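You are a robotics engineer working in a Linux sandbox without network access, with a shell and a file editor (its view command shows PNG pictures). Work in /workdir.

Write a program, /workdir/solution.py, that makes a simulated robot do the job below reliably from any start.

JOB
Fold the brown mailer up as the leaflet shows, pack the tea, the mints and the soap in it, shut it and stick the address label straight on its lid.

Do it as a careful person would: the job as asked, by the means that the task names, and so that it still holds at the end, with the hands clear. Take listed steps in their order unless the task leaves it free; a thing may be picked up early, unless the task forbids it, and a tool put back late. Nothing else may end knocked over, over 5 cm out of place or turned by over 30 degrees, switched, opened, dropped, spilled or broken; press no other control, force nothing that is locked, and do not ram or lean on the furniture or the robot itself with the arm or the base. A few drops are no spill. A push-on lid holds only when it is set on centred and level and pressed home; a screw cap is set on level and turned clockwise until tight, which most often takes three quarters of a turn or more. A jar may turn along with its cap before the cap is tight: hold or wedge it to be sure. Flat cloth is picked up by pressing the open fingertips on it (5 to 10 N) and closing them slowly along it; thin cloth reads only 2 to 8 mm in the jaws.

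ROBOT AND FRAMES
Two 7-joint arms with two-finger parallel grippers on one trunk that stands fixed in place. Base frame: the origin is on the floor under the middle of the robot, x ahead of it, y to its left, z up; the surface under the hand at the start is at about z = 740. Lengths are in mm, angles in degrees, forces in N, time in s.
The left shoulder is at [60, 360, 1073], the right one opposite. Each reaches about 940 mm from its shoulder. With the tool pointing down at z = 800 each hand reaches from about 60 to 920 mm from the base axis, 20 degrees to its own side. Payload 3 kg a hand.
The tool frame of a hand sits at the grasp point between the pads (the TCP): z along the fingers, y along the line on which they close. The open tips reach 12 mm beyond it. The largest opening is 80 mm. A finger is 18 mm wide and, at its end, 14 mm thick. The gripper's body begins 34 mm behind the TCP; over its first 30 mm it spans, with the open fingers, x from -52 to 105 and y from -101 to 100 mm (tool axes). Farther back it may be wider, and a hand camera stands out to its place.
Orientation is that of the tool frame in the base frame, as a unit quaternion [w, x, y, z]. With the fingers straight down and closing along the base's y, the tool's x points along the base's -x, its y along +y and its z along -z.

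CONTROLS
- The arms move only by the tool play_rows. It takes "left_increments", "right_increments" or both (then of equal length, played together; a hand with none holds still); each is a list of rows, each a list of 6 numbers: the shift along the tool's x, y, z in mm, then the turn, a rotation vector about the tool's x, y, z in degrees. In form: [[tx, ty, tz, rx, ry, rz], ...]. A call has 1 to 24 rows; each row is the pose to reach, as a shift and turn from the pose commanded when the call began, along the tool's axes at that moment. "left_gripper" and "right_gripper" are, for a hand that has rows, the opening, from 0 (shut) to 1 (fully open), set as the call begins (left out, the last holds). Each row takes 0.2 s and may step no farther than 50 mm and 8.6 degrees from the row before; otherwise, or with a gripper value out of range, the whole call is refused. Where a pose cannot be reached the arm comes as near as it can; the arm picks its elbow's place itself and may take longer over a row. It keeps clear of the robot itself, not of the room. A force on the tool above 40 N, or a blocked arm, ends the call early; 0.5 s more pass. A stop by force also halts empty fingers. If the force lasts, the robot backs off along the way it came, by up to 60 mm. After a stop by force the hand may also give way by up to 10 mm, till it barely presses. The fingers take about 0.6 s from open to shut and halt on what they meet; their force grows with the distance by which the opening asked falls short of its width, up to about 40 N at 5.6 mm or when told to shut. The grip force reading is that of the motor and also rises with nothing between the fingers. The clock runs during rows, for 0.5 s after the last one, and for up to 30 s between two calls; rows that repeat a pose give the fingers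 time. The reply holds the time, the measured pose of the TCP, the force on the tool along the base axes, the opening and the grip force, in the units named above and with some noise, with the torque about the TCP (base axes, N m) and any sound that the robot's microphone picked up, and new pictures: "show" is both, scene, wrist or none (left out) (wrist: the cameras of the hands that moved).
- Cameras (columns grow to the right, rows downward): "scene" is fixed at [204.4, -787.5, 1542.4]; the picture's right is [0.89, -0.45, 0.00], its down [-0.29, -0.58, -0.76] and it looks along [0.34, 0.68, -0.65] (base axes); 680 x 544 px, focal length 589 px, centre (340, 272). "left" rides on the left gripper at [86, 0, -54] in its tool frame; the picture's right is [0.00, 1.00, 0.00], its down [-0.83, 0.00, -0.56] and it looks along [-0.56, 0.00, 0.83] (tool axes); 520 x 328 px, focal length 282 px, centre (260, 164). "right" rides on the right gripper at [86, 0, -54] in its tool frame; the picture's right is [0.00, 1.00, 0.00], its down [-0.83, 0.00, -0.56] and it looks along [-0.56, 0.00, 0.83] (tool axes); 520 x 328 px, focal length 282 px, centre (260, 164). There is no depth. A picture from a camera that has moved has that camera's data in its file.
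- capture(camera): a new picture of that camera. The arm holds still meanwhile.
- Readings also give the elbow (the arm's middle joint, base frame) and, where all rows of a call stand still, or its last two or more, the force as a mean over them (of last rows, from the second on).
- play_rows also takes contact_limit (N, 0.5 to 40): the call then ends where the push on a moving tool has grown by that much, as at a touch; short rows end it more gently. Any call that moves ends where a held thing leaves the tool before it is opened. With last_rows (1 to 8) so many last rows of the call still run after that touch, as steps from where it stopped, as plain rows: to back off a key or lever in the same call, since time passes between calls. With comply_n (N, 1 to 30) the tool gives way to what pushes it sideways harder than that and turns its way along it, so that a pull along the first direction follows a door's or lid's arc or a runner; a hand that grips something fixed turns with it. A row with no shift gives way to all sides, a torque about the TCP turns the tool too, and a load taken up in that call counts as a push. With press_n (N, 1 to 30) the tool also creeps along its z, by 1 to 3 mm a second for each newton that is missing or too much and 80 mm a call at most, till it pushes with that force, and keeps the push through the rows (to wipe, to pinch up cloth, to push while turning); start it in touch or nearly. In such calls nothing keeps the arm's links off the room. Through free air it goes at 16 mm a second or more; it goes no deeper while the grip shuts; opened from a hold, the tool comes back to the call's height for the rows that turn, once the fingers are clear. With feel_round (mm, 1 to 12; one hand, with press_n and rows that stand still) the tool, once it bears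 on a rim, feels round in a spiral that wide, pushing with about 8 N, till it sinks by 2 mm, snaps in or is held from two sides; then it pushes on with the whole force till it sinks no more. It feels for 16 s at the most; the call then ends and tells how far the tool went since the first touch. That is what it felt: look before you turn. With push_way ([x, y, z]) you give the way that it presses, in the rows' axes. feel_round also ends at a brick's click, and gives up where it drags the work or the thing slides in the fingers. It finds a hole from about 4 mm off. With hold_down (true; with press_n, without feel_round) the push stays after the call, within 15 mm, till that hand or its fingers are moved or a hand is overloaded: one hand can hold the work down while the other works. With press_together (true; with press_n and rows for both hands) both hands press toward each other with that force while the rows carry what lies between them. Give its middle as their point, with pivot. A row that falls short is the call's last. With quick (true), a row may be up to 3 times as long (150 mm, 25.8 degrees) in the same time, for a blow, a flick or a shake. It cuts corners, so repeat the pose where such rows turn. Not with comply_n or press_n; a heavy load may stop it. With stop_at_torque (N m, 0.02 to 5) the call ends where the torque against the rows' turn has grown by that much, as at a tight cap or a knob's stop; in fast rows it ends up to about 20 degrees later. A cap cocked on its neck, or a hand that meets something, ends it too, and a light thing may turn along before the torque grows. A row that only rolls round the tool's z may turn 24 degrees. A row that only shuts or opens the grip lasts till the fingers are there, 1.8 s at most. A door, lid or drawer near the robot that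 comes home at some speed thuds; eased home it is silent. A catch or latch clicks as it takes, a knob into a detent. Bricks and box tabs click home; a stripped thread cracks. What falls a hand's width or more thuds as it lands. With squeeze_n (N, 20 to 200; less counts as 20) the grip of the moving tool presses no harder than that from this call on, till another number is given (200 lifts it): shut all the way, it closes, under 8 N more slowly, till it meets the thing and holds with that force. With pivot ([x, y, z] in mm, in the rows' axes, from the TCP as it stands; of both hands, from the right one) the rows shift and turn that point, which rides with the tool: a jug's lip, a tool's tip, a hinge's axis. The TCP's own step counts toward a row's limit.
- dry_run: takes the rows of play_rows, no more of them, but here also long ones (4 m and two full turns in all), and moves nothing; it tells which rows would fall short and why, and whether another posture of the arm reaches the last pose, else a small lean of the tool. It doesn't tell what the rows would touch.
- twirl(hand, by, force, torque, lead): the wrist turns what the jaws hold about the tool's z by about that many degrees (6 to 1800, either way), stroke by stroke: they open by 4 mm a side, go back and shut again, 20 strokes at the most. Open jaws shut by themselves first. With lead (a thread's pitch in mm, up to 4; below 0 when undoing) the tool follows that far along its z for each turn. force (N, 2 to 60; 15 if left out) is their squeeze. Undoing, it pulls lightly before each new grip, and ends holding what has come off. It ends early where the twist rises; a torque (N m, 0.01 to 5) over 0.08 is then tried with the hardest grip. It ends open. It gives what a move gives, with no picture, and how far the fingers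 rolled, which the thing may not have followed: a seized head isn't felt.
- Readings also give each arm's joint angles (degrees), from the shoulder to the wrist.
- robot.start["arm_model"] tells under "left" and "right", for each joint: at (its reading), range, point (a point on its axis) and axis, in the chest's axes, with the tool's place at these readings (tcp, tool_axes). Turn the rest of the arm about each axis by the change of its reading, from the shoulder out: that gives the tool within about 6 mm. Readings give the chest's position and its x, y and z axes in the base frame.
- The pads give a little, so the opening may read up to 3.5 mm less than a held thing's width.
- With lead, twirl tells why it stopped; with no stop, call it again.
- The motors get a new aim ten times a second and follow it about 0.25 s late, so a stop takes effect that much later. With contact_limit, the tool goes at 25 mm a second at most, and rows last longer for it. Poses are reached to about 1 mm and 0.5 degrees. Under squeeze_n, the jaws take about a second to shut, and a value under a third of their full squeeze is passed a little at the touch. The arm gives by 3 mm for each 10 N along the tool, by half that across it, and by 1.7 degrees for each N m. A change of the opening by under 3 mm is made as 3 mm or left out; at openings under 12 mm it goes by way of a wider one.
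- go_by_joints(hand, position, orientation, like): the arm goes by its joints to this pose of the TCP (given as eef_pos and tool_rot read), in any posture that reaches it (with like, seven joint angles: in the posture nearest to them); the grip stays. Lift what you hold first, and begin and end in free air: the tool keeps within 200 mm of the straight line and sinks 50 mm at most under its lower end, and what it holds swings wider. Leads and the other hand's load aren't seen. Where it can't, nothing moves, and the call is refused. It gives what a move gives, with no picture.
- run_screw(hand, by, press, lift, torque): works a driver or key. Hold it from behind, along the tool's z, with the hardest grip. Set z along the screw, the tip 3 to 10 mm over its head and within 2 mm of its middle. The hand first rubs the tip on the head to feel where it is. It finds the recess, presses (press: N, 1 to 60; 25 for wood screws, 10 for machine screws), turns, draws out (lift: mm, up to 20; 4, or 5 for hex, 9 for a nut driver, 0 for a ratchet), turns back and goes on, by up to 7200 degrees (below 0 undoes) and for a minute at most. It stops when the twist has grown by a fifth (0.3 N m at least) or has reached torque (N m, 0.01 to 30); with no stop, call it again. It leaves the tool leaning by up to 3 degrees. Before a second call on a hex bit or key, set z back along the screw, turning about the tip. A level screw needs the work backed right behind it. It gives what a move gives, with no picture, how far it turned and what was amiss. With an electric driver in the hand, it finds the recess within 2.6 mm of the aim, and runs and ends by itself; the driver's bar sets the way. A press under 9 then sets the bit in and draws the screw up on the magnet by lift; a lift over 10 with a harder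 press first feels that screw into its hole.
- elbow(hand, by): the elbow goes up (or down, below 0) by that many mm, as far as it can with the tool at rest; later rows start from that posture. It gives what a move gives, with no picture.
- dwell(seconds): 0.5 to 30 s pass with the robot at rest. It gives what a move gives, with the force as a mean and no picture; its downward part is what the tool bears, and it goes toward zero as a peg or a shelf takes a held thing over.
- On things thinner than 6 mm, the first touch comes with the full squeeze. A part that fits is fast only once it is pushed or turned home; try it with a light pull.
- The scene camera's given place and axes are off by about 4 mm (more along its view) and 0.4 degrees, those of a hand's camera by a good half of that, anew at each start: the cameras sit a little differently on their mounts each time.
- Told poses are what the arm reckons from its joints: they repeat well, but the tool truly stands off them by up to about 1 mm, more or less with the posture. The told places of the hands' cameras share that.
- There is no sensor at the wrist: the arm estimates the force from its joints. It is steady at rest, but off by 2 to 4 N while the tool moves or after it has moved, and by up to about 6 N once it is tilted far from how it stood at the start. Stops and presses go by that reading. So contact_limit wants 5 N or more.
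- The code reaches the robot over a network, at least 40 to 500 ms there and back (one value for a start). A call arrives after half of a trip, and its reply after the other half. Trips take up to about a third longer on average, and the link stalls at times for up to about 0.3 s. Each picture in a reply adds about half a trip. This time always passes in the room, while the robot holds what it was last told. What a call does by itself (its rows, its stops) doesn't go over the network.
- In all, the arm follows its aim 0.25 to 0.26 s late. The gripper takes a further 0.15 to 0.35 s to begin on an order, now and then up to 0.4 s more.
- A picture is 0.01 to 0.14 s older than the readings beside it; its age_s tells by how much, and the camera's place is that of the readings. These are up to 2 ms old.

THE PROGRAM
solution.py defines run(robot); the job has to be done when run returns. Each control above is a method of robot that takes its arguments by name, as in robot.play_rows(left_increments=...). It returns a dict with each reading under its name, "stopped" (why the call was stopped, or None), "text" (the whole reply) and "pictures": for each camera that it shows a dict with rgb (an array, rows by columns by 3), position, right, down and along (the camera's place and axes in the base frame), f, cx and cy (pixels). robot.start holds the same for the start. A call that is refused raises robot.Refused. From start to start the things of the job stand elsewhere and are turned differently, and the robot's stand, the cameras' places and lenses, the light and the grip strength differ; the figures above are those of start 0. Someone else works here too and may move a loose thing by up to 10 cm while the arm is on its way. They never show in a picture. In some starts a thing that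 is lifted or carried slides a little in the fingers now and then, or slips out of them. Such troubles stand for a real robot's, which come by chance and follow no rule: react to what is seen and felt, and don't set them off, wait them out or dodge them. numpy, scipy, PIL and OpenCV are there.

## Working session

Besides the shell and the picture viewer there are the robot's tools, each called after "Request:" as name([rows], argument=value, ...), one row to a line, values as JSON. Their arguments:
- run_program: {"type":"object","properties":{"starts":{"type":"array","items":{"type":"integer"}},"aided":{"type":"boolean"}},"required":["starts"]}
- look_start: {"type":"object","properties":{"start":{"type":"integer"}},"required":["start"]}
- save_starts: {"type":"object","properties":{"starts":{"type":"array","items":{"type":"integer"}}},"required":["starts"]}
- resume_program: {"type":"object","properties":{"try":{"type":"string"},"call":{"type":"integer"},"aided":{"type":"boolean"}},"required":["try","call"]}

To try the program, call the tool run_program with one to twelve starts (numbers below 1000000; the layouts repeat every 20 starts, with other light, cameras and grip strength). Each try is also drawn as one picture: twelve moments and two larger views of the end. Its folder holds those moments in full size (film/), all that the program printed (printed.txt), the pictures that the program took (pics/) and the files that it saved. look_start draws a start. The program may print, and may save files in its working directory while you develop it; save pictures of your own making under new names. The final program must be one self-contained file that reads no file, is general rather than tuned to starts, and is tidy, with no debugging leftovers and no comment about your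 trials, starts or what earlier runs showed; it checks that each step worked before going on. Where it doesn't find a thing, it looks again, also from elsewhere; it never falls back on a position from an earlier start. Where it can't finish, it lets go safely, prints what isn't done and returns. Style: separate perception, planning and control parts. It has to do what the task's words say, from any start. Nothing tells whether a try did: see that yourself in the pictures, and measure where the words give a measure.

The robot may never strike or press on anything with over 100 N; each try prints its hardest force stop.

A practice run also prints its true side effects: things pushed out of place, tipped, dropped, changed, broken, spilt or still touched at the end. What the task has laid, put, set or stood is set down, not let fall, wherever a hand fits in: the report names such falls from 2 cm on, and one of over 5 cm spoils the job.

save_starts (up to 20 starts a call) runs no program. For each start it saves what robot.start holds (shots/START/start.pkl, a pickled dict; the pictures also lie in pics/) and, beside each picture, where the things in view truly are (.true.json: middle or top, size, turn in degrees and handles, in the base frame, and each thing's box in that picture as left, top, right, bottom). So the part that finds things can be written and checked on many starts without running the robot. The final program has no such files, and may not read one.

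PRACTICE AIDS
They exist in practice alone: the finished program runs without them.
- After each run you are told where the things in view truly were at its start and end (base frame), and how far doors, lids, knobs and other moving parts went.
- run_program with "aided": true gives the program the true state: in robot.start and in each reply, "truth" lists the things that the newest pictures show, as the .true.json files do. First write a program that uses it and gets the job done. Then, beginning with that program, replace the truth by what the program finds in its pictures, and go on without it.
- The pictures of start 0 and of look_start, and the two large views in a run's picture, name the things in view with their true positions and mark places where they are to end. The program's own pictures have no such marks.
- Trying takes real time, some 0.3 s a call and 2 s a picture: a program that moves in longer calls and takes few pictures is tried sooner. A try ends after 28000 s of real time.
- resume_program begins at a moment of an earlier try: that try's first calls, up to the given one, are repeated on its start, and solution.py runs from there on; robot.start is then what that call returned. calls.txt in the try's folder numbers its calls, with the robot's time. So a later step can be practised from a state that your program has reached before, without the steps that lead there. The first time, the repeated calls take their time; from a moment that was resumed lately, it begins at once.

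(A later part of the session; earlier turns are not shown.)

```bash
cd /workdir; cat src/30_perception.py
```

```text
# ======================================================================================
# Perception
# ======================================================================================

# Colours as (ln red/green, ln blue/green), counted from that of the table in the same picture.
TABLE_CHROMA = vec(-0.25, -0.09)
CHROMAS = {'table': (0, 0), 'card': (0.41, -0.13), 'grey': (0.22, 0.15), 'tea': (-0.42, -0.12),
           'mints': (-0.28, 0.55), 'soap': (0.68, 0.32)}
# How far a camera may sit from its told place: shift, then turn, in its own axes.
MOUNT_SPREAD = vec(2.5, 2.5, 4, 0.25, 0.25, 0.25)
# The share of a hand camera's rows, from the top, that never shows its own fingers.
FINGER_FREE = 0.73
# Edges are measured in pixels as they would be from this distance, however near the camera is.
FIT_DISTANCE = 450

Fit = namedtuple('Fit', 'thing share doubt')


def filled(mask):
    """Each patch of the mask made convex, so that print leaves no holes in it."""
    solid = cv2.medianBlur(mask.astype(np.uint8), 3)
    outlines = cv2.findContours(cv2.morphologyEx(solid, cv2.MORPH_CLOSE, np.ones((5, 5))), cv2.RETR_EXTERNAL, cv2.CHAIN_APPROX_SIMPLE)[0]
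    for outline in outlines:
        cv2.fillConvexPoly(solid, cv2.convexHull(outline), 1)
    return solid > 0


class View:
    """One picture, sorted into colours. mounts holds the corrections to the cameras' told places."""

    def __init__(self, camera, picture, mounts):
        self.camera, self.mounts = camera, mounts
        self.told = pose(picture['position'], np.array([picture[axis] for axis in ('right', 'down', 'along')]).T)
        self.focal, self.centre = picture['f'], vec(picture['cx'], picture['cy']) - 0.5
        rgb = cv2.GaussianBlur(np.asarray(picture['rgb'], np.float32), (0, 0), 0.7) + 2
        self.shape = rgb.shape[:2]
        chroma = np.log(rgb[..., ::2] / rgb[..., 1:2])
        table, level = TABLE_CHROMA, 120
        for reach in (0.14, 0.1, 0.07):
            near = np.linalg.norm(chroma[::3, ::3] - table, axis=-1) < reach
            if near.mean() > 0.02:
                table, level = np.median(chroma[::3, ::3][near], 0), np.median(rgb[::3, ::3, 1][near])
        self.chroma, self.light = chroma - table.astype(np.float32), rgb[..., 1] / np.float32(level)
        nearest = np.argmin([((self.chroma - colour) ** 2).sum(-1) for colour in CHROMAS.values()], 0)
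        self.colours = {name: (nearest == i) & (self.light > 0.15) for i, name in enumerate(CHROMAS)}
        grey = nearest == list(CHROMAS).index('grey')
        grey[int(FINGER_FREE * len(grey)):] = False
        self.colours.update(grey=grey & (self.light > 0.75), dark=grey & (self.light < 0.75), white=grey & (self.light > 1.05))
        for name in ITEM_SIZES:
            self.colours[name] = filled(self.colours[name])
            self.colours['table'] &= ~self.colours[name]

    def confine(self, room):
        """Drops the card's colour where it shows the floor or the leaflet's drawings."""
        points = self.on_level(np.indices(self.shape)[::-1].reshape(2, -1).T, TABLE)
        self.colours['card'] &= ((room.inland(points) > 10) & (room.read(room.leaflet_map, points) > 0)).reshape(self.shape)
        return self

    def frame(self, mount=None):
        mount = self.mounts[self.camera] if mount is None else mount
        return self.told @ pose(mount[:3], rot_vec(mount[3:]))

    def project(self, points, mount=None):
        local = moved(np.linalg.inv(self.frame(mount)), points)
        return self.centre + self.focal * local[..., :2] / np.maximum(local[..., 2:], 1)

    def on_level(self, pixels, height):
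        frame = self.frame()
        rays = lifted((pixels - self.centre) / self.focal, 1) @ frame[:3, :3].T
        return frame[:3, 3] + rays * (height - frame[2, 3]) / np.minimum(rays[:, 2:], -1e-3)

    def holds(self, pixels):
        return ((pixels >= 0) & (pixels <= (self.shape[1] - 1, self.shape[0] - 1))).all(-1)

    def read(self, image, pixels):
        """The image at the nearest pixels; 0 outside the picture."""
        inside = self.holds(pixels)
        index = np.where(inside[..., None], pixels + 0.5, 0).astype(int)
        return image[index[..., 1], index[..., 0]] * inside

    def contrast(self, colour):
        """An image that is about 1 on the colour and 0 on what it is told from."""
        if colour == 'white':
            return self.light
        if colour in ITEM_SIZES:
            return self.colours[colour].astype(np.float32)
        way = np.array(CHROMAS[colour], np.float32)
        return self.chroma @ (way / (way @ way))

    def ground(self, colour):
        """Where the picture shows what a thing of this colour stands out from."""
        if colour == 'white':
            return self.colours['table'] | self.colours['card'] | self.colours['dark']
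        return self.colours['table'] | (self.colours['card'] & (colour in ITEM_SIZES))

    def evidence(self, colour):
        return self.colours[colour].astype(np.int8) - self.ground(colour)

    def silhouette(self, thing, colour):
        mask = np.zeros(self.shape, np.uint8)
        for name, frame in thing.frames().items():
            part = thing.parts[name]
            if part.colour == colour:
                low, high = (self.project(moved(frame, lifted(part.outline, z))) for z in (part.low, part.high))
                walls = np.stack([low, np.roll(low, 1, 0), np.roll(high, 1, 0), high], 1)
                for face in (low, high, *walls):
                    cv2.fillPoly(mask, [np.round(face.clip(-9999, 9999) * 16).astype(np.int32)], 1, shift=4)
        return mask


def best_place(thing, views, around, yaws):
    """Coarse search for the place at which the thing's slabs, with their middle near a point, fall on their own colours."""
    frames, spots = thing.local_frames(), {}
    spacing = math.sqrt(sum(cv2.contourArea(part.outline.astype(np.float32)) for part in thing.parts.values()) / 250)
    for name, part in thing.parts.items():
        axes = [np.arange(low + (high - low) % spacing / 2, high, spacing) for low, high in zip(part.outline.min(0), part.outline.max(0))]
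        inner = [p for p in itertools.product(*axes) if cv2.pointPolygonTest(part.outline.astype(np.float32), p, False) > 0]
        heights = np.resize((part.high, part.low), len(inner))
        spots.setdefault(part.colour, []).extend(moved(frames[name], np.c_[np.reshape(inner, (-1, 2)), heights]))
    middle = np.vstack(list(spots.values())).mean(0) * (1, 1, 0)
    evidence = [(view, spots[colour] - middle, view.evidence(colour)) for view in views for colour in spots]
    steps = np.linspace(-1, 1, 9)
    centre, reach, turn = around[:2], 3.5 * spacing, yaws[1] - yaws[0]
    for _ in range(3):
        shifts = lifted(centre + reach * np.array(list(itertools.product(steps, steps))), TABLE)
        scores = np.array([sum(view.read(image, view.project(shifts[:, None] + points @ rot_z(yaw).T)).sum(1)
                               for view, points, image in evidence) for yaw in yaws])
        row, column = np.unravel_index(scores.argmax(), scores.shape)
        centre, yaw = shifts[column, :2], yaws[row]
        reach, yaws, turn = reach / 2.5, yaw + turn * steps, turn / 2.5
    return vec(*centre - (rot_z(yaw) @ middle)[:2], wrapped(yaw))


def best_angle(thing, views, hinge):
    """The hinge's angle at which the mailer's silhouette explains the pictures best; in doubt, the one it has."""
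    evidence = [view.evidence('card') for view in views]

    def score(angle):
        guess = thing.like(angles={hinge: angle})
        return (sum(int(image[view.silhouette(guess, 'card') > 0].sum()) for view, image in zip(views, evidence))
                - abs(angle - thing.angles.get(hinge, 0)) / 2)
    coarse = max(range(-6, 127, 12), key=score)
    return float(max(range(coarse - 9, coarse + 10, 3), key=score))


def match_edges(thing, view, colour, reach):
    """Where the picture shows the silhouette's edges: (part, its points, normals, pixels found) for each part."""
    mask, contrast = view.silhouette(thing, colour), view.contrast(colour)
    offsets = np.arange(-reach - 2.5, reach + 2.6, 0.5)
    matches = []
    for name, frame in thing.frames().items():
        part = thing.parts[name]
        if part.colour != colour:
            continue
        flat, direction = along_outline(part.outline, 4)
        low, high = (view.project(moved(frame, lifted(flat, z))) for z in (part.low, part.high))
        tangent = view.project(moved(frame, lifted(flat + direction, part.high))) - high
        zoom = max(1, FIT_DISTANCE / np.linalg.norm(moved(frame, (*flat.mean(0), part.high)) - view.told[:3, 3]))
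        normal = zoom * tangent[:, ::-1] * (1, -1) / (np.linalg.norm(tangent, axis=1, keepdims=True) + 1e-9)
        for way in (normal, -normal):
            upper = ((high - low) * way).sum(1) >= 0
            pixel = np.where(upper[:, None], high, low)
            line = pixel[:, None] + offsets[:, None] * way[:, None]
            free = view.holds(line).all(1) & (view.read(mask, pixel + 2 * way) + view.read(mask, pixel + 4 * way) == 0)
            free &= view.read(mask, pixel - 3 * way) > 0
            if not free.any():
                continue
            line = line[free].astype(np.float32)
            profile = cv2.remap(contrast, line[..., 0], line[..., 1], cv2.INTER_LINEAR)
            own, ground = view.read(view.colours[colour], line), view.read(view.ground(colour), line)
            drop = np.where(own[:, :-10] & ground[:, 10:], profile[:, 3:-7] - profile[:, 7:-3], 0)
            around = drop.argmax(1)[:, None] + np.arange(11)
            window = np.take_along_axis(profile, around, 1)
            inner, outer = window[:, :2].mean(1, keepdims=True), window[:, -2:].mean(1, keepdims=True)
            cover = ((window - outer) / np.maximum(inner - outer, 0.1)).clip(0, 1).sum(1)
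            offset = offsets[around[:, 0]] + 0.5 * (cover - 0.5)
            clear = drop.max(1) > 0.2
            wrong = ~clear & (own.all(1) | ground.all(1))
            points = np.c_[flat, np.where(upper, part.high, part.low)][free]
            found = pixel[free] + np.where(clear, offset, np.nan)[:, None] * way[free]
            matches.append((name, points[clear | wrong], way[free][clear | wrong] / zoom ** 2, found[clear | wrong]))
    return matches


def fit_edges(thing, views, colour, hinges=(), calibrate=False):
    """Refines the thing's place and named hinges, and the cameras' mounts if asked, by its edges.

    share is the part of the edges in plain sight that lie where the result has them; doubt is how far
    the thing could be off, in mm.
    """
    mounts = views[0].mounts
    cameras = sorted({view.camera for view in views}) if calibrate else []
    own = 3 + len(hinges)
    values = np.r_[thing.place, [thing.angles.get(name, 0) for name in hinges], *[mounts[c] for c in cameras]]
    expected = np.r_[values[:own], np.zeros(6 * len(cameras))]
    spread = np.r_[50, 50, 30, [15] * len(hinges), np.tile(MOUNT_SPREAD, len(cameras))]

    def guess(values):
        return thing.like(values[:3], zip(hinges, values[3:own]))

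    def misses(values, matches):
        frames, tried = guess(values).frames(), dict(zip(cameras, values[own:].reshape(-1, 6)))
        return np.concatenate([[]] + [((view.project(moved(frames[name], points), tried.get(view.camera)) - found) * way).sum(1)
                                      for view, (name, points, way, found) in matches])

    for reach, tolerance in ((9, 5), (6, 2.5), (3, 1.2), (2, 0.8), (2, 0.8)):
        matches = [(view, match) for view in views for match in match_edges(guess(values), view, colour, reach)]
        miss = misses(values, matches)
        seen = ~np.isnan(miss)
        slopes = np.array([misses(values + step, matches) - miss for step in 0.01 * np.eye(len(values))]).T[seen] / 0.01
        change = np.zeros(len(values))
        for _ in range(4):
            weight = 0.25 / (1 + ((miss[seen] + slopes @ change) / tolerance) ** 2) ** 2
            information = slopes.T * weight @ slopes + np.diag(spread ** -2.0)
            change = -np.linalg.solve(information, slopes.T * weight @ miss[seen] + (values - expected) / spread ** 2)
        values = values + change
        mounts.update(zip(cameras, values[own:].reshape(-1, 6)))
    size = np.ptp(thing.outline_points()[:, :2], axis=0).max() / 2
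    doubt = np.sqrt(np.diag(np.linalg.inv(information))[:3]) * (1, 1, math.radians(size))
    return Fit(guess(values), np.sum(abs(miss) < 1.5) / max(len(miss), 20), doubt.max())


def from_above_map(views, images, height):
    """The sum of the views' images, laid over CELLS on a level above the table."""
    points = lifted(CELLS.reshape(-1, 2), TABLE + height)
    return sum(view.read(image, view.project(points)).astype(int) for view, image in zip(views, images)).reshape(CELLS.shape[:2])


def patches(mask, least_area):
    """The cells of each solid patch in a mask over CELLS, the largest first."""
    mask = cv2.morphologyEx(mask.astype(np.uint8), cv2.MORPH_CLOSE, np.ones((3, 3)))
    count, labels, stats, _ = cv2.connectedComponentsWithStats(cv2.morphologyEx(mask, cv2.MORPH_OPEN, np.ones((3, 3))))
    areas = stats[:, cv2.CC_STAT_AREA] * CELL ** 2
    return [labels == i for i in sorted(range(1, count), key=lambda i: -areas[i]) if areas[i] > least_area]


def hull_of(masks):
    hull = np.zeros(CELLS.shape[:2], np.uint8)
    if masks:
        cv2.fillConvexPoly(hull, cv2.convexHull(np.argwhere(np.any(masks, 0))[:, ::-1].astype(np.int32)), 1)
    return hull > 0


def read_room(views):
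    """The table is what shows its colour; the leaflet is the largest pale patch that hides it from every view."""
    bare, pale = (from_above_map(views, [view.colours[colour] for view in views], 0) > 0 for colour in ('table', 'grey'))
    table = hull_of(patches(bare, 10000))
    return Room(table, hull_of(patches(pale & table & ~bare, 10000)[:1]))


def trusted(fit):
    return fit is not None and fit.share > 0.6 and fit.doubt < 2


def search(thing, views, colour, room, yaws=np.arange(-180, 180, 10)):
    """Looks for the thing all over the table; gives the best fit, or None."""
    frames = thing.local_frames()
    height = np.mean([moved(frames[name], (*part.outline.mean(0), part.high))[2]
                      for name, part in thing.parts.items() if part.colour == colour])
    votes = from_above_map(views, [view.evidence(colour) for view in views], height)
    fits = [fit_edges(thing.like(best_place(thing, views, CELLS[patch].mean(0), yaws)), views, colour)
            for patch in patches((votes > 0) & (room.inland_map > -30) & (room.leaflet_map > 20), 800)[:2]]
    return max(fits, key=lambda fit: fit.share, default=None)


def refound(thing, views, colour, room):
    """The thing where it was, else wherever it now is; None if the views don't show it."""
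    fit = fit_edges(thing, views, colour) if thing.place is not None else None
    fit = fit if trusted(fit) else search(thing, views, colour, room)
    return fit.thing if trusted(fit) else None


def read_hinges(mailer, views, hinges):
    for _ in range(2):
        for hinge in hinges:
            mailer = mailer.like(angles={hinge: best_angle(mailer, views, hinge)})
        mailer = fit_edges(mailer, views, 'card').thing
    return fit_edges(mailer, views, 'card', hinges)


def read_mailer(shapes, views, room, hinges):
    """The mailer in whichever of the shapes fits best, with the named hinges measured; None if none fits."""
    fits = [read_hinges(shape, views, hinges) for shape in shapes]
    if max(fit.share for fit in fits) < 0.85:
        found = [search(shape, views, 'card', room, shape.place[2] + np.arange(-60, 61, 10)) for shape in shapes]
        fits += [read_hinges(fit.thing, views, hinges) for fit in found if fit]
    best = max(fits, key=lambda fit: fit.share)
    return best.thing if trusted(best) else None


def lies_inside(name, mailer, views):
    """Whether the item's colour shows on a level within the open box."""
    points = moved(mailer.frame, lifted(np.mgrid[-92:93:4, -56:57:4].reshape(2, -1).T, CARD + ITEM_SIZES[name][2]))
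    return max(view.read(view.colours[name], view.project(points)).sum() for view in views) * 16 > 600


class Eyes:
    def __init__(self, robot):
        self.robot = robot
        self.mounts = {hand: np.zeros(6) for hand in HANDS}

    def view(self, hand):
        return View(hand, self.robot.capture(camera=hand)['pictures'][hand], self.mounts)
```

```bash
cd /workdir; cat src/40_arm.py src/60_placement.py
```

```text
# ======================================================================================
# Planning: the arms
# ======================================================================================

# The right arm as (length, offset, quarter twists) of its links and tool; the left arm mirrors it.
LINKS = [(0, 333, 0), (0, 0, -1), (0, 316, 1), (82.5, 0, 1), (-82.5, 384, -1), (0, 0, 1), (88, 0, 1), (0, 207, 0)]
JOINT_SIGN = vec(1, 1, 1, -1, 1, -1, 1)
JOINT_ZERO = vec(0, 0, 0, 0, 0, 180, 45)
JOINT_LOW = vec(-120, -70, -130, 30, -164, -33, -209)
JOINT_HIGH = vec(130, 99, 130, 174, 164, 179, 119)
TOOL_TURN = 135
ARM_FOOT = vec(60, -360, 740)
SHOULDER = ARM_FOOT + (0, 0, 333)
MIRROR = np.diag([1.0, -1, 1, 1])
# Balls that cover an arm: link (7 is the tool), centre in the link's frame, radius.
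BALLS = np.array(
    [(2, 0, 0, z, 62) for z in (-220, -145, -70)] + [(3, 0, 0, z, 62) for z in (-50, 50)]
    + [(4, 0, 0, z, 60) for z in (-290, -215)] + [(4, 0, 82, z, 34) for z in (-160, -115, -70)]
    + [(4, 0, 75, 0, 52), (6, 40, 40, 82, 30)] + [(5, 0, 0, z, 52) for z in (-65, 5)]
    + [(6, 0, 0, z, 48) for z in (-40, 10, 60)]
    + [(7, 0, y, z, 27) for y in (-80, -40, 0, 40, 80) for z in (-58, -95)]
    + [(7, 90, 0, -63, 19), (7, 55, 0, -82, 12), (7, -36, 0, -63, 24)]
    + [(7, 0, side * y, z, 13) for side in SIDES for y, z in ((12, 1), (44, 1), (56, -22))], float)
RADII = BALLS[:, 4]
UPPER_ARM, ON_LINKS, ON_HAND = BALLS[:, 0] < 4, BALLS[:, 0] < 6, BALLS[:, 0] == 7


def link_frames(joints):
    """Frames (3 x 4) of the right arm's links and tool, for any stack of postures."""
    angles = [*np.moveaxis(np.radians(JOINT_SIGN * joints + JOINT_ZERO), -1, 0)[..., None], math.radians(TOOL_TURN)]
    frames = np.empty((*joints.shape[:-1], 8, 3, 4))
    x, y, z, origin = *np.eye(3), ARM_FOOT
    for i, (length, offset, twist) in enumerate(LINKS):
        if twist:
            y, z = twist * z, -twist * y
        origin = origin + length * x + offset * z
        c, s = np.cos(angles[i]), np.sin(angles[i])
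        x, y = c * x + s * y, c * y - s * x
        for column, values in enumerate((x, y, z, origin)):
            frames[..., i, :, column] = values
    return frames


def as_right(hand, poses):
    return poses if hand == 'right' else MIRROR @ poses @ MIRROR


def tool_pose(hand, joints):
    return as_right(hand, np.vstack([link_frames(joints)[7], (0, 0, 0, 1)]))


def arm_balls(hand, joints):
    frames = link_frames(joints)[..., BALLS[:, 0].astype(int), :, :]
    centres = np.einsum('...bij,bj->...bi', frames, lifted(BALLS[:, 1:4], 1))
    return centres if hand == 'right' else centres * (1, -1, 1)


def ball_gaps(balls_a, balls_b, radii_a=RADII, radii_b=RADII):
    squares = (balls_a ** 2).sum(-1)[..., None] + (balls_b ** 2).sum(-1)[..., None, :]
    return np.sqrt(abs(squares - 2 * balls_a @ balls_b.swapaxes(-1, -2))) - radii_a[:, None] - radii_b


def postures_at(goals, spacing):
    """The right arm's postures at the tool's poses, for a row of angles of its last joint: (pose index, joints)."""
    def dot(a, b):
        return (a * b).sum(-1, keepdims=True)

    def shoulder_from_wrist(elbow):
        return 82.5 - 82.5 * np.cos(elbow) - 316 * np.sin(elbow), 82.5 * np.sin(elbow) - 316 * np.cos(elbow) - 384

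    last = np.arange(JOINT_LOW[6] + spacing / 2, JOINT_HIGH[6], spacing) + JOINT_ZERO[6]
    q7, wrist_way, shoulder_way = np.array(list(itertools.product(np.radians(last), SIDES, SIDES))).T[..., None]
    tool_x, tool_y, tool_z, point = np.moveaxis(goals[:, None, :3], -1, 0)
    turn = q7 + math.radians(TOOL_TURN)
    x6, y6 = np.cos(turn) * tool_x - np.sin(turn) * tool_y, -tool_z
    reach = SHOULDER - point + 207 * tool_z + 88 * x6
    elbows = np.radians(np.linspace(-178, -28, 300))
    q4 = np.interp(np.sqrt(dot(reach, reach)), np.hypot(*shoulder_from_wrist(elbows)), elbows, np.nan, np.nan)
    across, along = shoulder_from_wrist(q4)
    share = along / np.hypot(dot(reach, x6), dot(reach, y6))
    q6 = np.arctan2(dot(reach, x6), dot(reach, y6)) + wrist_way * np.arccos(np.where(abs(share) <= 1, share, np.nan))
    x5, y4 = np.cos(q6) * x6 - np.sin(q6) * y6, np.sin(q6) * x6 + np.cos(q6) * y6
    x4 = (reach - along * y4) / across
    q5 = np.arctan2(-dot(x5, np.cross(x4, y4)), dot(x5, x4))
    x3, z3 = np.cos(q4) * x4 - np.sin(q4) * y4, np.sin(q4) * x4 + np.cos(q4) * y4
    q1 = np.arctan2(shoulder_way * z3[..., 1:2], shoulder_way * z3[..., :1])
    q2 = shoulder_way * np.arccos(z3[..., 2:].clip(-1, 1))
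    q3 = np.arctan2(shoulder_way * np.cross(z3, x3)[..., 2:], -shoulder_way * x3[..., 2:])
    angles = np.degrees(np.concatenate(np.broadcast_arrays(q1, q2, q3, q4, q5, q6, q7), -1))
    joints = JOINT_LOW + (JOINT_SIGN * (angles - JOINT_ZERO) - JOINT_LOW) % 360
    valid = (joints < JOINT_HIGH).all(-1)
    return np.nonzero(valid)[0], joints[valid]


def followed(joints, goals):
    """The postures that the right arm takes for nearby poses: it moves its joints as little as it can."""
    for _ in range(2):
        frames = link_frames(joints)
        tool, axes = frames[:, 7], frames[:, :7, :, 2] * JOINT_SIGN[:, None]
        miss = np.c_[(goals[:, :3, 3] - tool[..., 3]) / 1000, np.cross(tool[..., :3], goals[:, :3, :3], axis=1).sum(2) / 2]
        effect = np.concatenate([np.cross(axes, tool[:, None, :, 3] - frames[:, :7, :, 3]) / 1000, axes], 2)
        change = effect @ np.linalg.solve(effect.swapaxes(1, 2) @ effect + 1e-6 * np.eye(6), miss[..., None])
        joints = joints + np.degrees(change[..., 0])
    return joints


def joint_tracks(hand, paths, spacing):
    """The ways in which an arm can follow each of the paths: (path index, joints along it, degrees to spare)."""
    paths = as_right(hand, paths)
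    index, joints = postures_at(paths[:, 0], spacing)
    tracks = np.repeat(joints[:, None], paths.shape[1], 1)
    spare, alive = np.full(len(index), 25.0), np.arange(len(index))
    for k in range(paths.shape[1]):
        before = tracks[alive, max(k - 1, 0)]
        tracks[alive, k] = joints = followed(before, paths[index[alive], k])
        margins = np.c_[joints - JOINT_LOW, JOINT_HIGH - joints, 40 - 1.2 * abs(joints - before), spare[alive]]
        spare[alive] = margins.min(1)
        alive = alive[spare[alive] > 1]
    return index[alive], tracks[alive], spare[alive]
# ======================================================================================
# Planning: which arm does what, in which posture, and where the mailer has to be for it
# ======================================================================================

AS_IS, FLIP = np.eye(4), pose(axes=rot_z(180))
EITHER = (AS_IS, FLIP)
BOTH_HANDS = 15 * np.outer(ON_HAND, ON_HAND)
PARKED = vec(-3, -23, 0, 134, 0, 69, -93)
# A merit is the least of a plan's margins, in degrees for joints and in steps of 2 mm for distances.
GOOD, BEARABLE = 9, 3


class Leg:
    """A hand's path, mirrored to a side and an end; the hand may be turned in itself by any of the turns.

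    The other hand rests at the end of the leg before, during all of this one or the given share of it.
    A grip is the pose in the mailer's frame at which the hand carries it along.
    """

    def __init__(self, path, side=1, end=1, turns=(AS_IS,), shared=1.0, grip=None, at_feeder=False, origin=AS_IS):
        few = path[:1]
        for hand_pose in path[1:]:
            if len(spaced(few[-1], [hand_pose], 25, 7)) > 1 or hand_pose is path[-1]:
                few.append(hand_pose)
        self.path = np.array(few[:1] + spaced(few[0], few[1:], 50, 14))
        self.checked = np.unique(np.linspace(0, len(self.path) - 1, len(self.path) // 3 + 2).round().astype(int))
        self.side, self.shared, self.at_feeder = side, math.ceil(shared * len(self.checked)), at_feeder
        self.before = origin @ np.diag([side, end, 1.0, 1])
        self.carried = np.eye(4)[None] if grip is None else self.before @ self.path[self.checked] @ np.linalg.inv(grip)
        self.afters = [turn @ np.diag([1, side * end, 1.0, 1]) for turn in turns]


# A leg as planned: the hand, its first posture, and what stands before and after each of the leg's poses.
Post = namedtuple('Post', 'hand joints before after')
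# Legs that the hands take in turn to work on a subject; spots of the mailer that have to lie on the table;
# who may begin; points that the mailer passes on the way.
Act = namedtuple('Act', 'subject legs spots hands sweep', defaults=((), HANDS, np.zeros((0, 3))))
Option = namedtuple('Option', 'merit posts balls')
Plan = namedtuple('Plan', 'merit act posts')


def leaning(*leans):
    """Turns of a pressing hand about its fingertips, each with the camera on either side."""
    return [turned_about(vec(0, 0, TIP), rot_y(lean)) @ flip for lean in leans for flip in EITHER]


def hand_balls(poses):
    return moved(poses, BALLS[ON_HAND, 1:4])


def arm_clearance(balls, room, feeder=True):
    """How clear an arm is of the room, the table and itself."""
    rest = balls[..., ~UPPER_ARM & ~ON_HAND, :], RADII[~UPPER_ARM & ~ON_HAND]
    own = ball_gaps(balls[..., UPPER_ARM, :][..., :2, :], balls[..., ON_HAND, :], RADII[:2], RADII[ON_HAND])
    return np.min([(room.clearance(rest[0]) - rest[1]).min(-1), (rest[0][..., 2] - rest[1]).min(-1) - TABLE - 15,
                   (room.clearance(balls[..., ON_HAND, :], feeder) - RADII[ON_HAND]).min(-1), own.min((-1, -2))], 0)


def leg_options(leg, hand, frames, room, standing, spacing):
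    """The ways to take a leg, best first, for each of the frames (a dict) that has any."""
    cases = [(key, after) for key in frames for after in leg.afters]
    paths = np.array([frames[key] @ leg.before @ leg.path @ after for key, after in cases])
    clear = (room.clearance(hand_balls(paths[:, leg.checked]), not leg.at_feeder) - RADII[ON_HAND]).min((1, 2))
    free = np.nonzero(clear > 2 * BEARABLE)[0]
    index, tracks, spare = joint_tracks(hand, paths[free], spacing)
    index, balls = free[index], arm_balls(hand, tracks[:, leg.checked])
    merits = np.minimum(spare, arm_clearance(balls, room, not leg.at_feeder).min(1) / 2)
    strain = abs(tracks[:, 0] - PARKED)[:, :6].max(1) / 60
    options = {}
    for i in np.argsort(strain - merits):
        key, after = cases[index[i]]
        if merits[i] > BEARABLE and len(options.get(key, ())) < 40:
            gaps = ball_gaps(balls[i][:, ON_LINKS], moved(frames[key] @ leg.carried, standing), RADII[ON_LINKS], 0)
            merit = min(merits[i], gaps.min(initial=99) / 2)
            post = Post(hand, tracks[i, 0], leg.before, after)
            options.setdefault(key, []).append(Option(merit - strain[i] / 4, [post], balls[i]))
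    return options


def chained(earlier, later, leg):
    """Each later option after the earlier one that suits it best."""
    result = []
    for option in later:
        best = Option(BEARABLE, None, None)
        for before in earlier:
            if min(before.merit, option.merit) > best.merit:
                gaps = ball_gaps(option.balls[:leg.shared], before.balls[-1])
                merit = min(before.merit, option.merit, (gaps + BOTH_HANDS).min() / 2)
                if merit > best.merit:
                    best = Option(merit, before.posts + option.posts, option.balls)
        result += [best] if best.posts else []
    return sorted(result, key=lambda option: -option.merit)


def best_plans(acts, shape, frames, room, spacing=20):
    """The best plan for each of the frames at which one of the acts can be done on a mailer of that shape."""
    outline = shape.outline_points(45) if shape else np.zeros((0, 3))
    plans = {}
    for act in acts:
        for first in act.hands:
            hands = [first, OTHER[first]] * len(act.legs)
            left = {key: frame for key, frame in frames.items() if plans.get(key, (0,))[0] < 2 * GOOD
                    and all(room.inland(moved(frame, (*spot, 0))) > 8 for spot in act.spots)}
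            options = []
            for leg, hand in reversed(list(zip(act.legs, hands))):
                options.insert(0, leg_options(leg, hand, left, room, outline[outline[:, 2] > 30], spacing) if left else {})
                left = {key: left[key] for key in options[0]}
            for key in left:
                chain = [Option(99, [], arm_balls(OTHER[first], PARKED[None]))]
                for i, leg in enumerate(act.legs):
                    chain = chained(chain, options[i][key], leg)
                if chain and chain[0].merit > plans.get(key, (0,))[0]:
                    plans[key] = Plan(chain[0].merit, act, chain[0].posts)
    return plans


def best_plan(acts, shape, frame, room):
    return best_plans(acts, shape, {0: frame}, room, 6).get(0)


def points_passed(plan, frame):
    """Centres and radii of balls that cover what the hands and the mailer pass through."""
    balls = [hand_balls(frame @ post.before @ leg.path @ post.after) for leg, post in zip(plan.act.legs, plan.posts)]
    return (np.vstack([np.vstack(balls).reshape(-1, 3), moved(frame, plan.act.sweep)]),
            np.r_[np.tile(RADII[ON_HAND], sum(map(len, balls))), np.zeros(len(plan.act.sweep))])


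def free_places(name, taken, room):
    """Places for an item well clear of the points taken and of the other things, the most out of the way first."""
    place = room.items[name].place
    spots = lifted(CELLS[::6, ::6].reshape(-1, 2), TABLE + CARD)
    clear = np.min([room.inland(spots) + 40, room.clearance(spots) - 20,
                    ball_gaps(spots, taken, np.zeros(len(spots)), 0).min(1) + 20,
                    *[box_distance(spots, item.place, ITEM_SIZES[other]) + 25
                      for other, item in room.items.items() if other != name]], 0)
    spots = spots[clear > 110, :2]
    remoteness = np.minimum(abs(spots[:, 1]), 570) - 0.4 * np.linalg.norm(spots - place[:2], axis=1)
    return [vec(*spot, place[2]) for spot in spots[np.argsort(-remoteness)[:60]]]


def way_between(hand, start, goal, other_joints, room, mailer_points, hanging=0):
    """Postures in a row from start to goal that keep the arm and what hangs from it clear, or None."""
    other = arm_balls(OTHER[hand], other_joints)
    shares = np.linspace(0, 1, 13)[:, None]
    middle = (start + goal) / 2
    vias = np.r_[[middle, PARKED], middle + np.random.default_rng(0).normal((0, -15, 0, 0, 0, 0, 0), 22, (250, 7))]
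    vias = vias.clip(JOINT_LOW + 5, JOINT_HIGH - 5)
    best = (-15, None)
    for via in sorted(vias, key=lambda via: np.linalg.norm(via - middle)):
        track = np.r_[start + shares * (via - start), via + shares[1:] * (goal - via)]
        balls = arm_balls(hand, track)
        load = link_frames(track)[:, 7, None, :, 3] * (1, 1 if hand == 'right' else -1, 1)
        balls, radii = np.concatenate([balls, load], 1), np.r_[RADII, hanging]
        clear = np.min([arm_clearance(balls[:, :-1], room), room.clearance(load[:, 0]) - hanging,
                        ball_gaps(balls, other, radii).min((1, 2)), (balls[..., 2] - radii).min(1) - TABLE - 25,
                        ball_gaps(balls, mailer_points, radii, 0).min((1, 2), initial=99)], 0)
        rising = 4 * np.arange(len(track))
        wanted = np.minimum(np.minimum(clear[0] + rising, clear[-1] + rising[::-1]) - 4, 35)
        best = max(best, ((clear - wanted).min(), [goal] if np.allclose(via, middle) else [via, goal]), key=lambda way: way[0])
        if best[0] >= 0:
            break
    return best[1]


class Floor:
    """The places to which the mailer, shaped as it is, can be slid, and the routes there."""

    AXES = np.arange(220, 781, 20.0), np.arange(-320, 401, 20.0), np.arange(-180, 180, 5.0)

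    def __init__(self, mailer, room):
        self.start = mailer.place
        self.places = np.stack(np.meshgrid(*self.AXES, indexing='ij'), -1).reshape(-1, 3)
        outline = mailer.outline_points(40)
        free = room.clearance(lifted(CELLS.reshape(-1, 2), TABLE + CARD)).reshape(CELLS.shape[:2])
        shifts = lifted(self.places[::len(self.AXES[2]), :2], 0)[:, None]
        self.margins = np.stack([np.minimum(room.read(free, points).min(1), room.inland(points.mean(1)) / 2 - 20)
                                 for yaw in self.AXES[2] for points in [shifts + outline @ rot_z(yaw).T]], 1).ravel()
        toll = 1 + (np.maximum(25 - self.margins, 0) / 6) ** 2 + 200 * (self.margins < 0)
        nodes = np.arange(len(self.places)).reshape([len(axis) for axis in self.AXES])
        padded = np.pad(np.pad(nodes, ((1, 1), (1, 1), (0, 0)), 'edge'), ((0, 0), (0, 0), (1, 1)), 'wrap')
        steps = np.array(list(itertools.product((-1, 0, 1), repeat=3)))
        neighbours = np.lib.stride_tricks.sliding_window_view(padded, (3, 3, 3)).reshape(-1, len(steps))
        weights = toll[neighbours] * np.linalg.norm(steps * (20, 20, 14), axis=1)
        graph = sparse.csr_matrix((weights.ravel(), neighbours.ravel(), np.arange(0, weights.size + 1, len(steps))))
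        self.costs, self.came_from = sparse.csgraph.dijkstra(graph, indices=self.nearest(self.start), return_predecessors=True)

    def nearest(self, place):
        return int(np.linalg.norm(np.c_[self.places[:, :2] - place[:2], wrapped(self.places[:, 2] - place[2])], axis=1).argmin())

    def route(self, goal):
        nodes = [self.nearest(goal)]
        while self.came_from[nodes[-1]] >= 0:
            nodes.append(self.came_from[nodes[-1]])
        places = np.vstack([self.start, self.places[nodes[-2:0:-1]], goal])
        places[:, 2] = np.unwrap(places[:, 2], period=360)
        places[1:-1] = (places[:-2] + places[1:-1] + places[2:]) / 3
        return list(places)

    def best_for(self, stages, room):
        """The place that suits the first of the stages (acts, shape), and as many of the later ones as it can."""
        usable = (self.margins > 12) & (self.costs < 4000) & (self.places[:, 2] % 10 == 0)
        usable &= (self.places[:, 0] + self.places[:, 1]) % 40 == 0
        nodes = sorted(np.nonzero(usable)[0], key=lambda node: self.costs[node])
        scores = {}
        for batch in np.split(nodes, [500, 1500, 3500]):
            frames = {node: frame_of(self.places[node]) for node in batch}
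            merits = {node: plan.merit for node, plan in best_plans(*stages[0], frames, room).items()}
            scores.update({node: self.costs[node] + 150 * max(14 - merit, 0) for node, merit in merits.items()})
            if sum(merit > GOOD for merit in merits.values()) > 20:
                break
        if not scores:
            return None
        frames = {node: frame_of(self.places[node]) for node in sorted(scores, key=scores.get)[:300]}
        for acts, shape in stages[1:]:
            plans = best_plans(acts, shape, frames, room)
            for node in frames:
                scores[node] += 50 * max(12 - plans[node].merit, 0) if node in plans else 600
        return self.places[min(frames, key=scores.get)]
```

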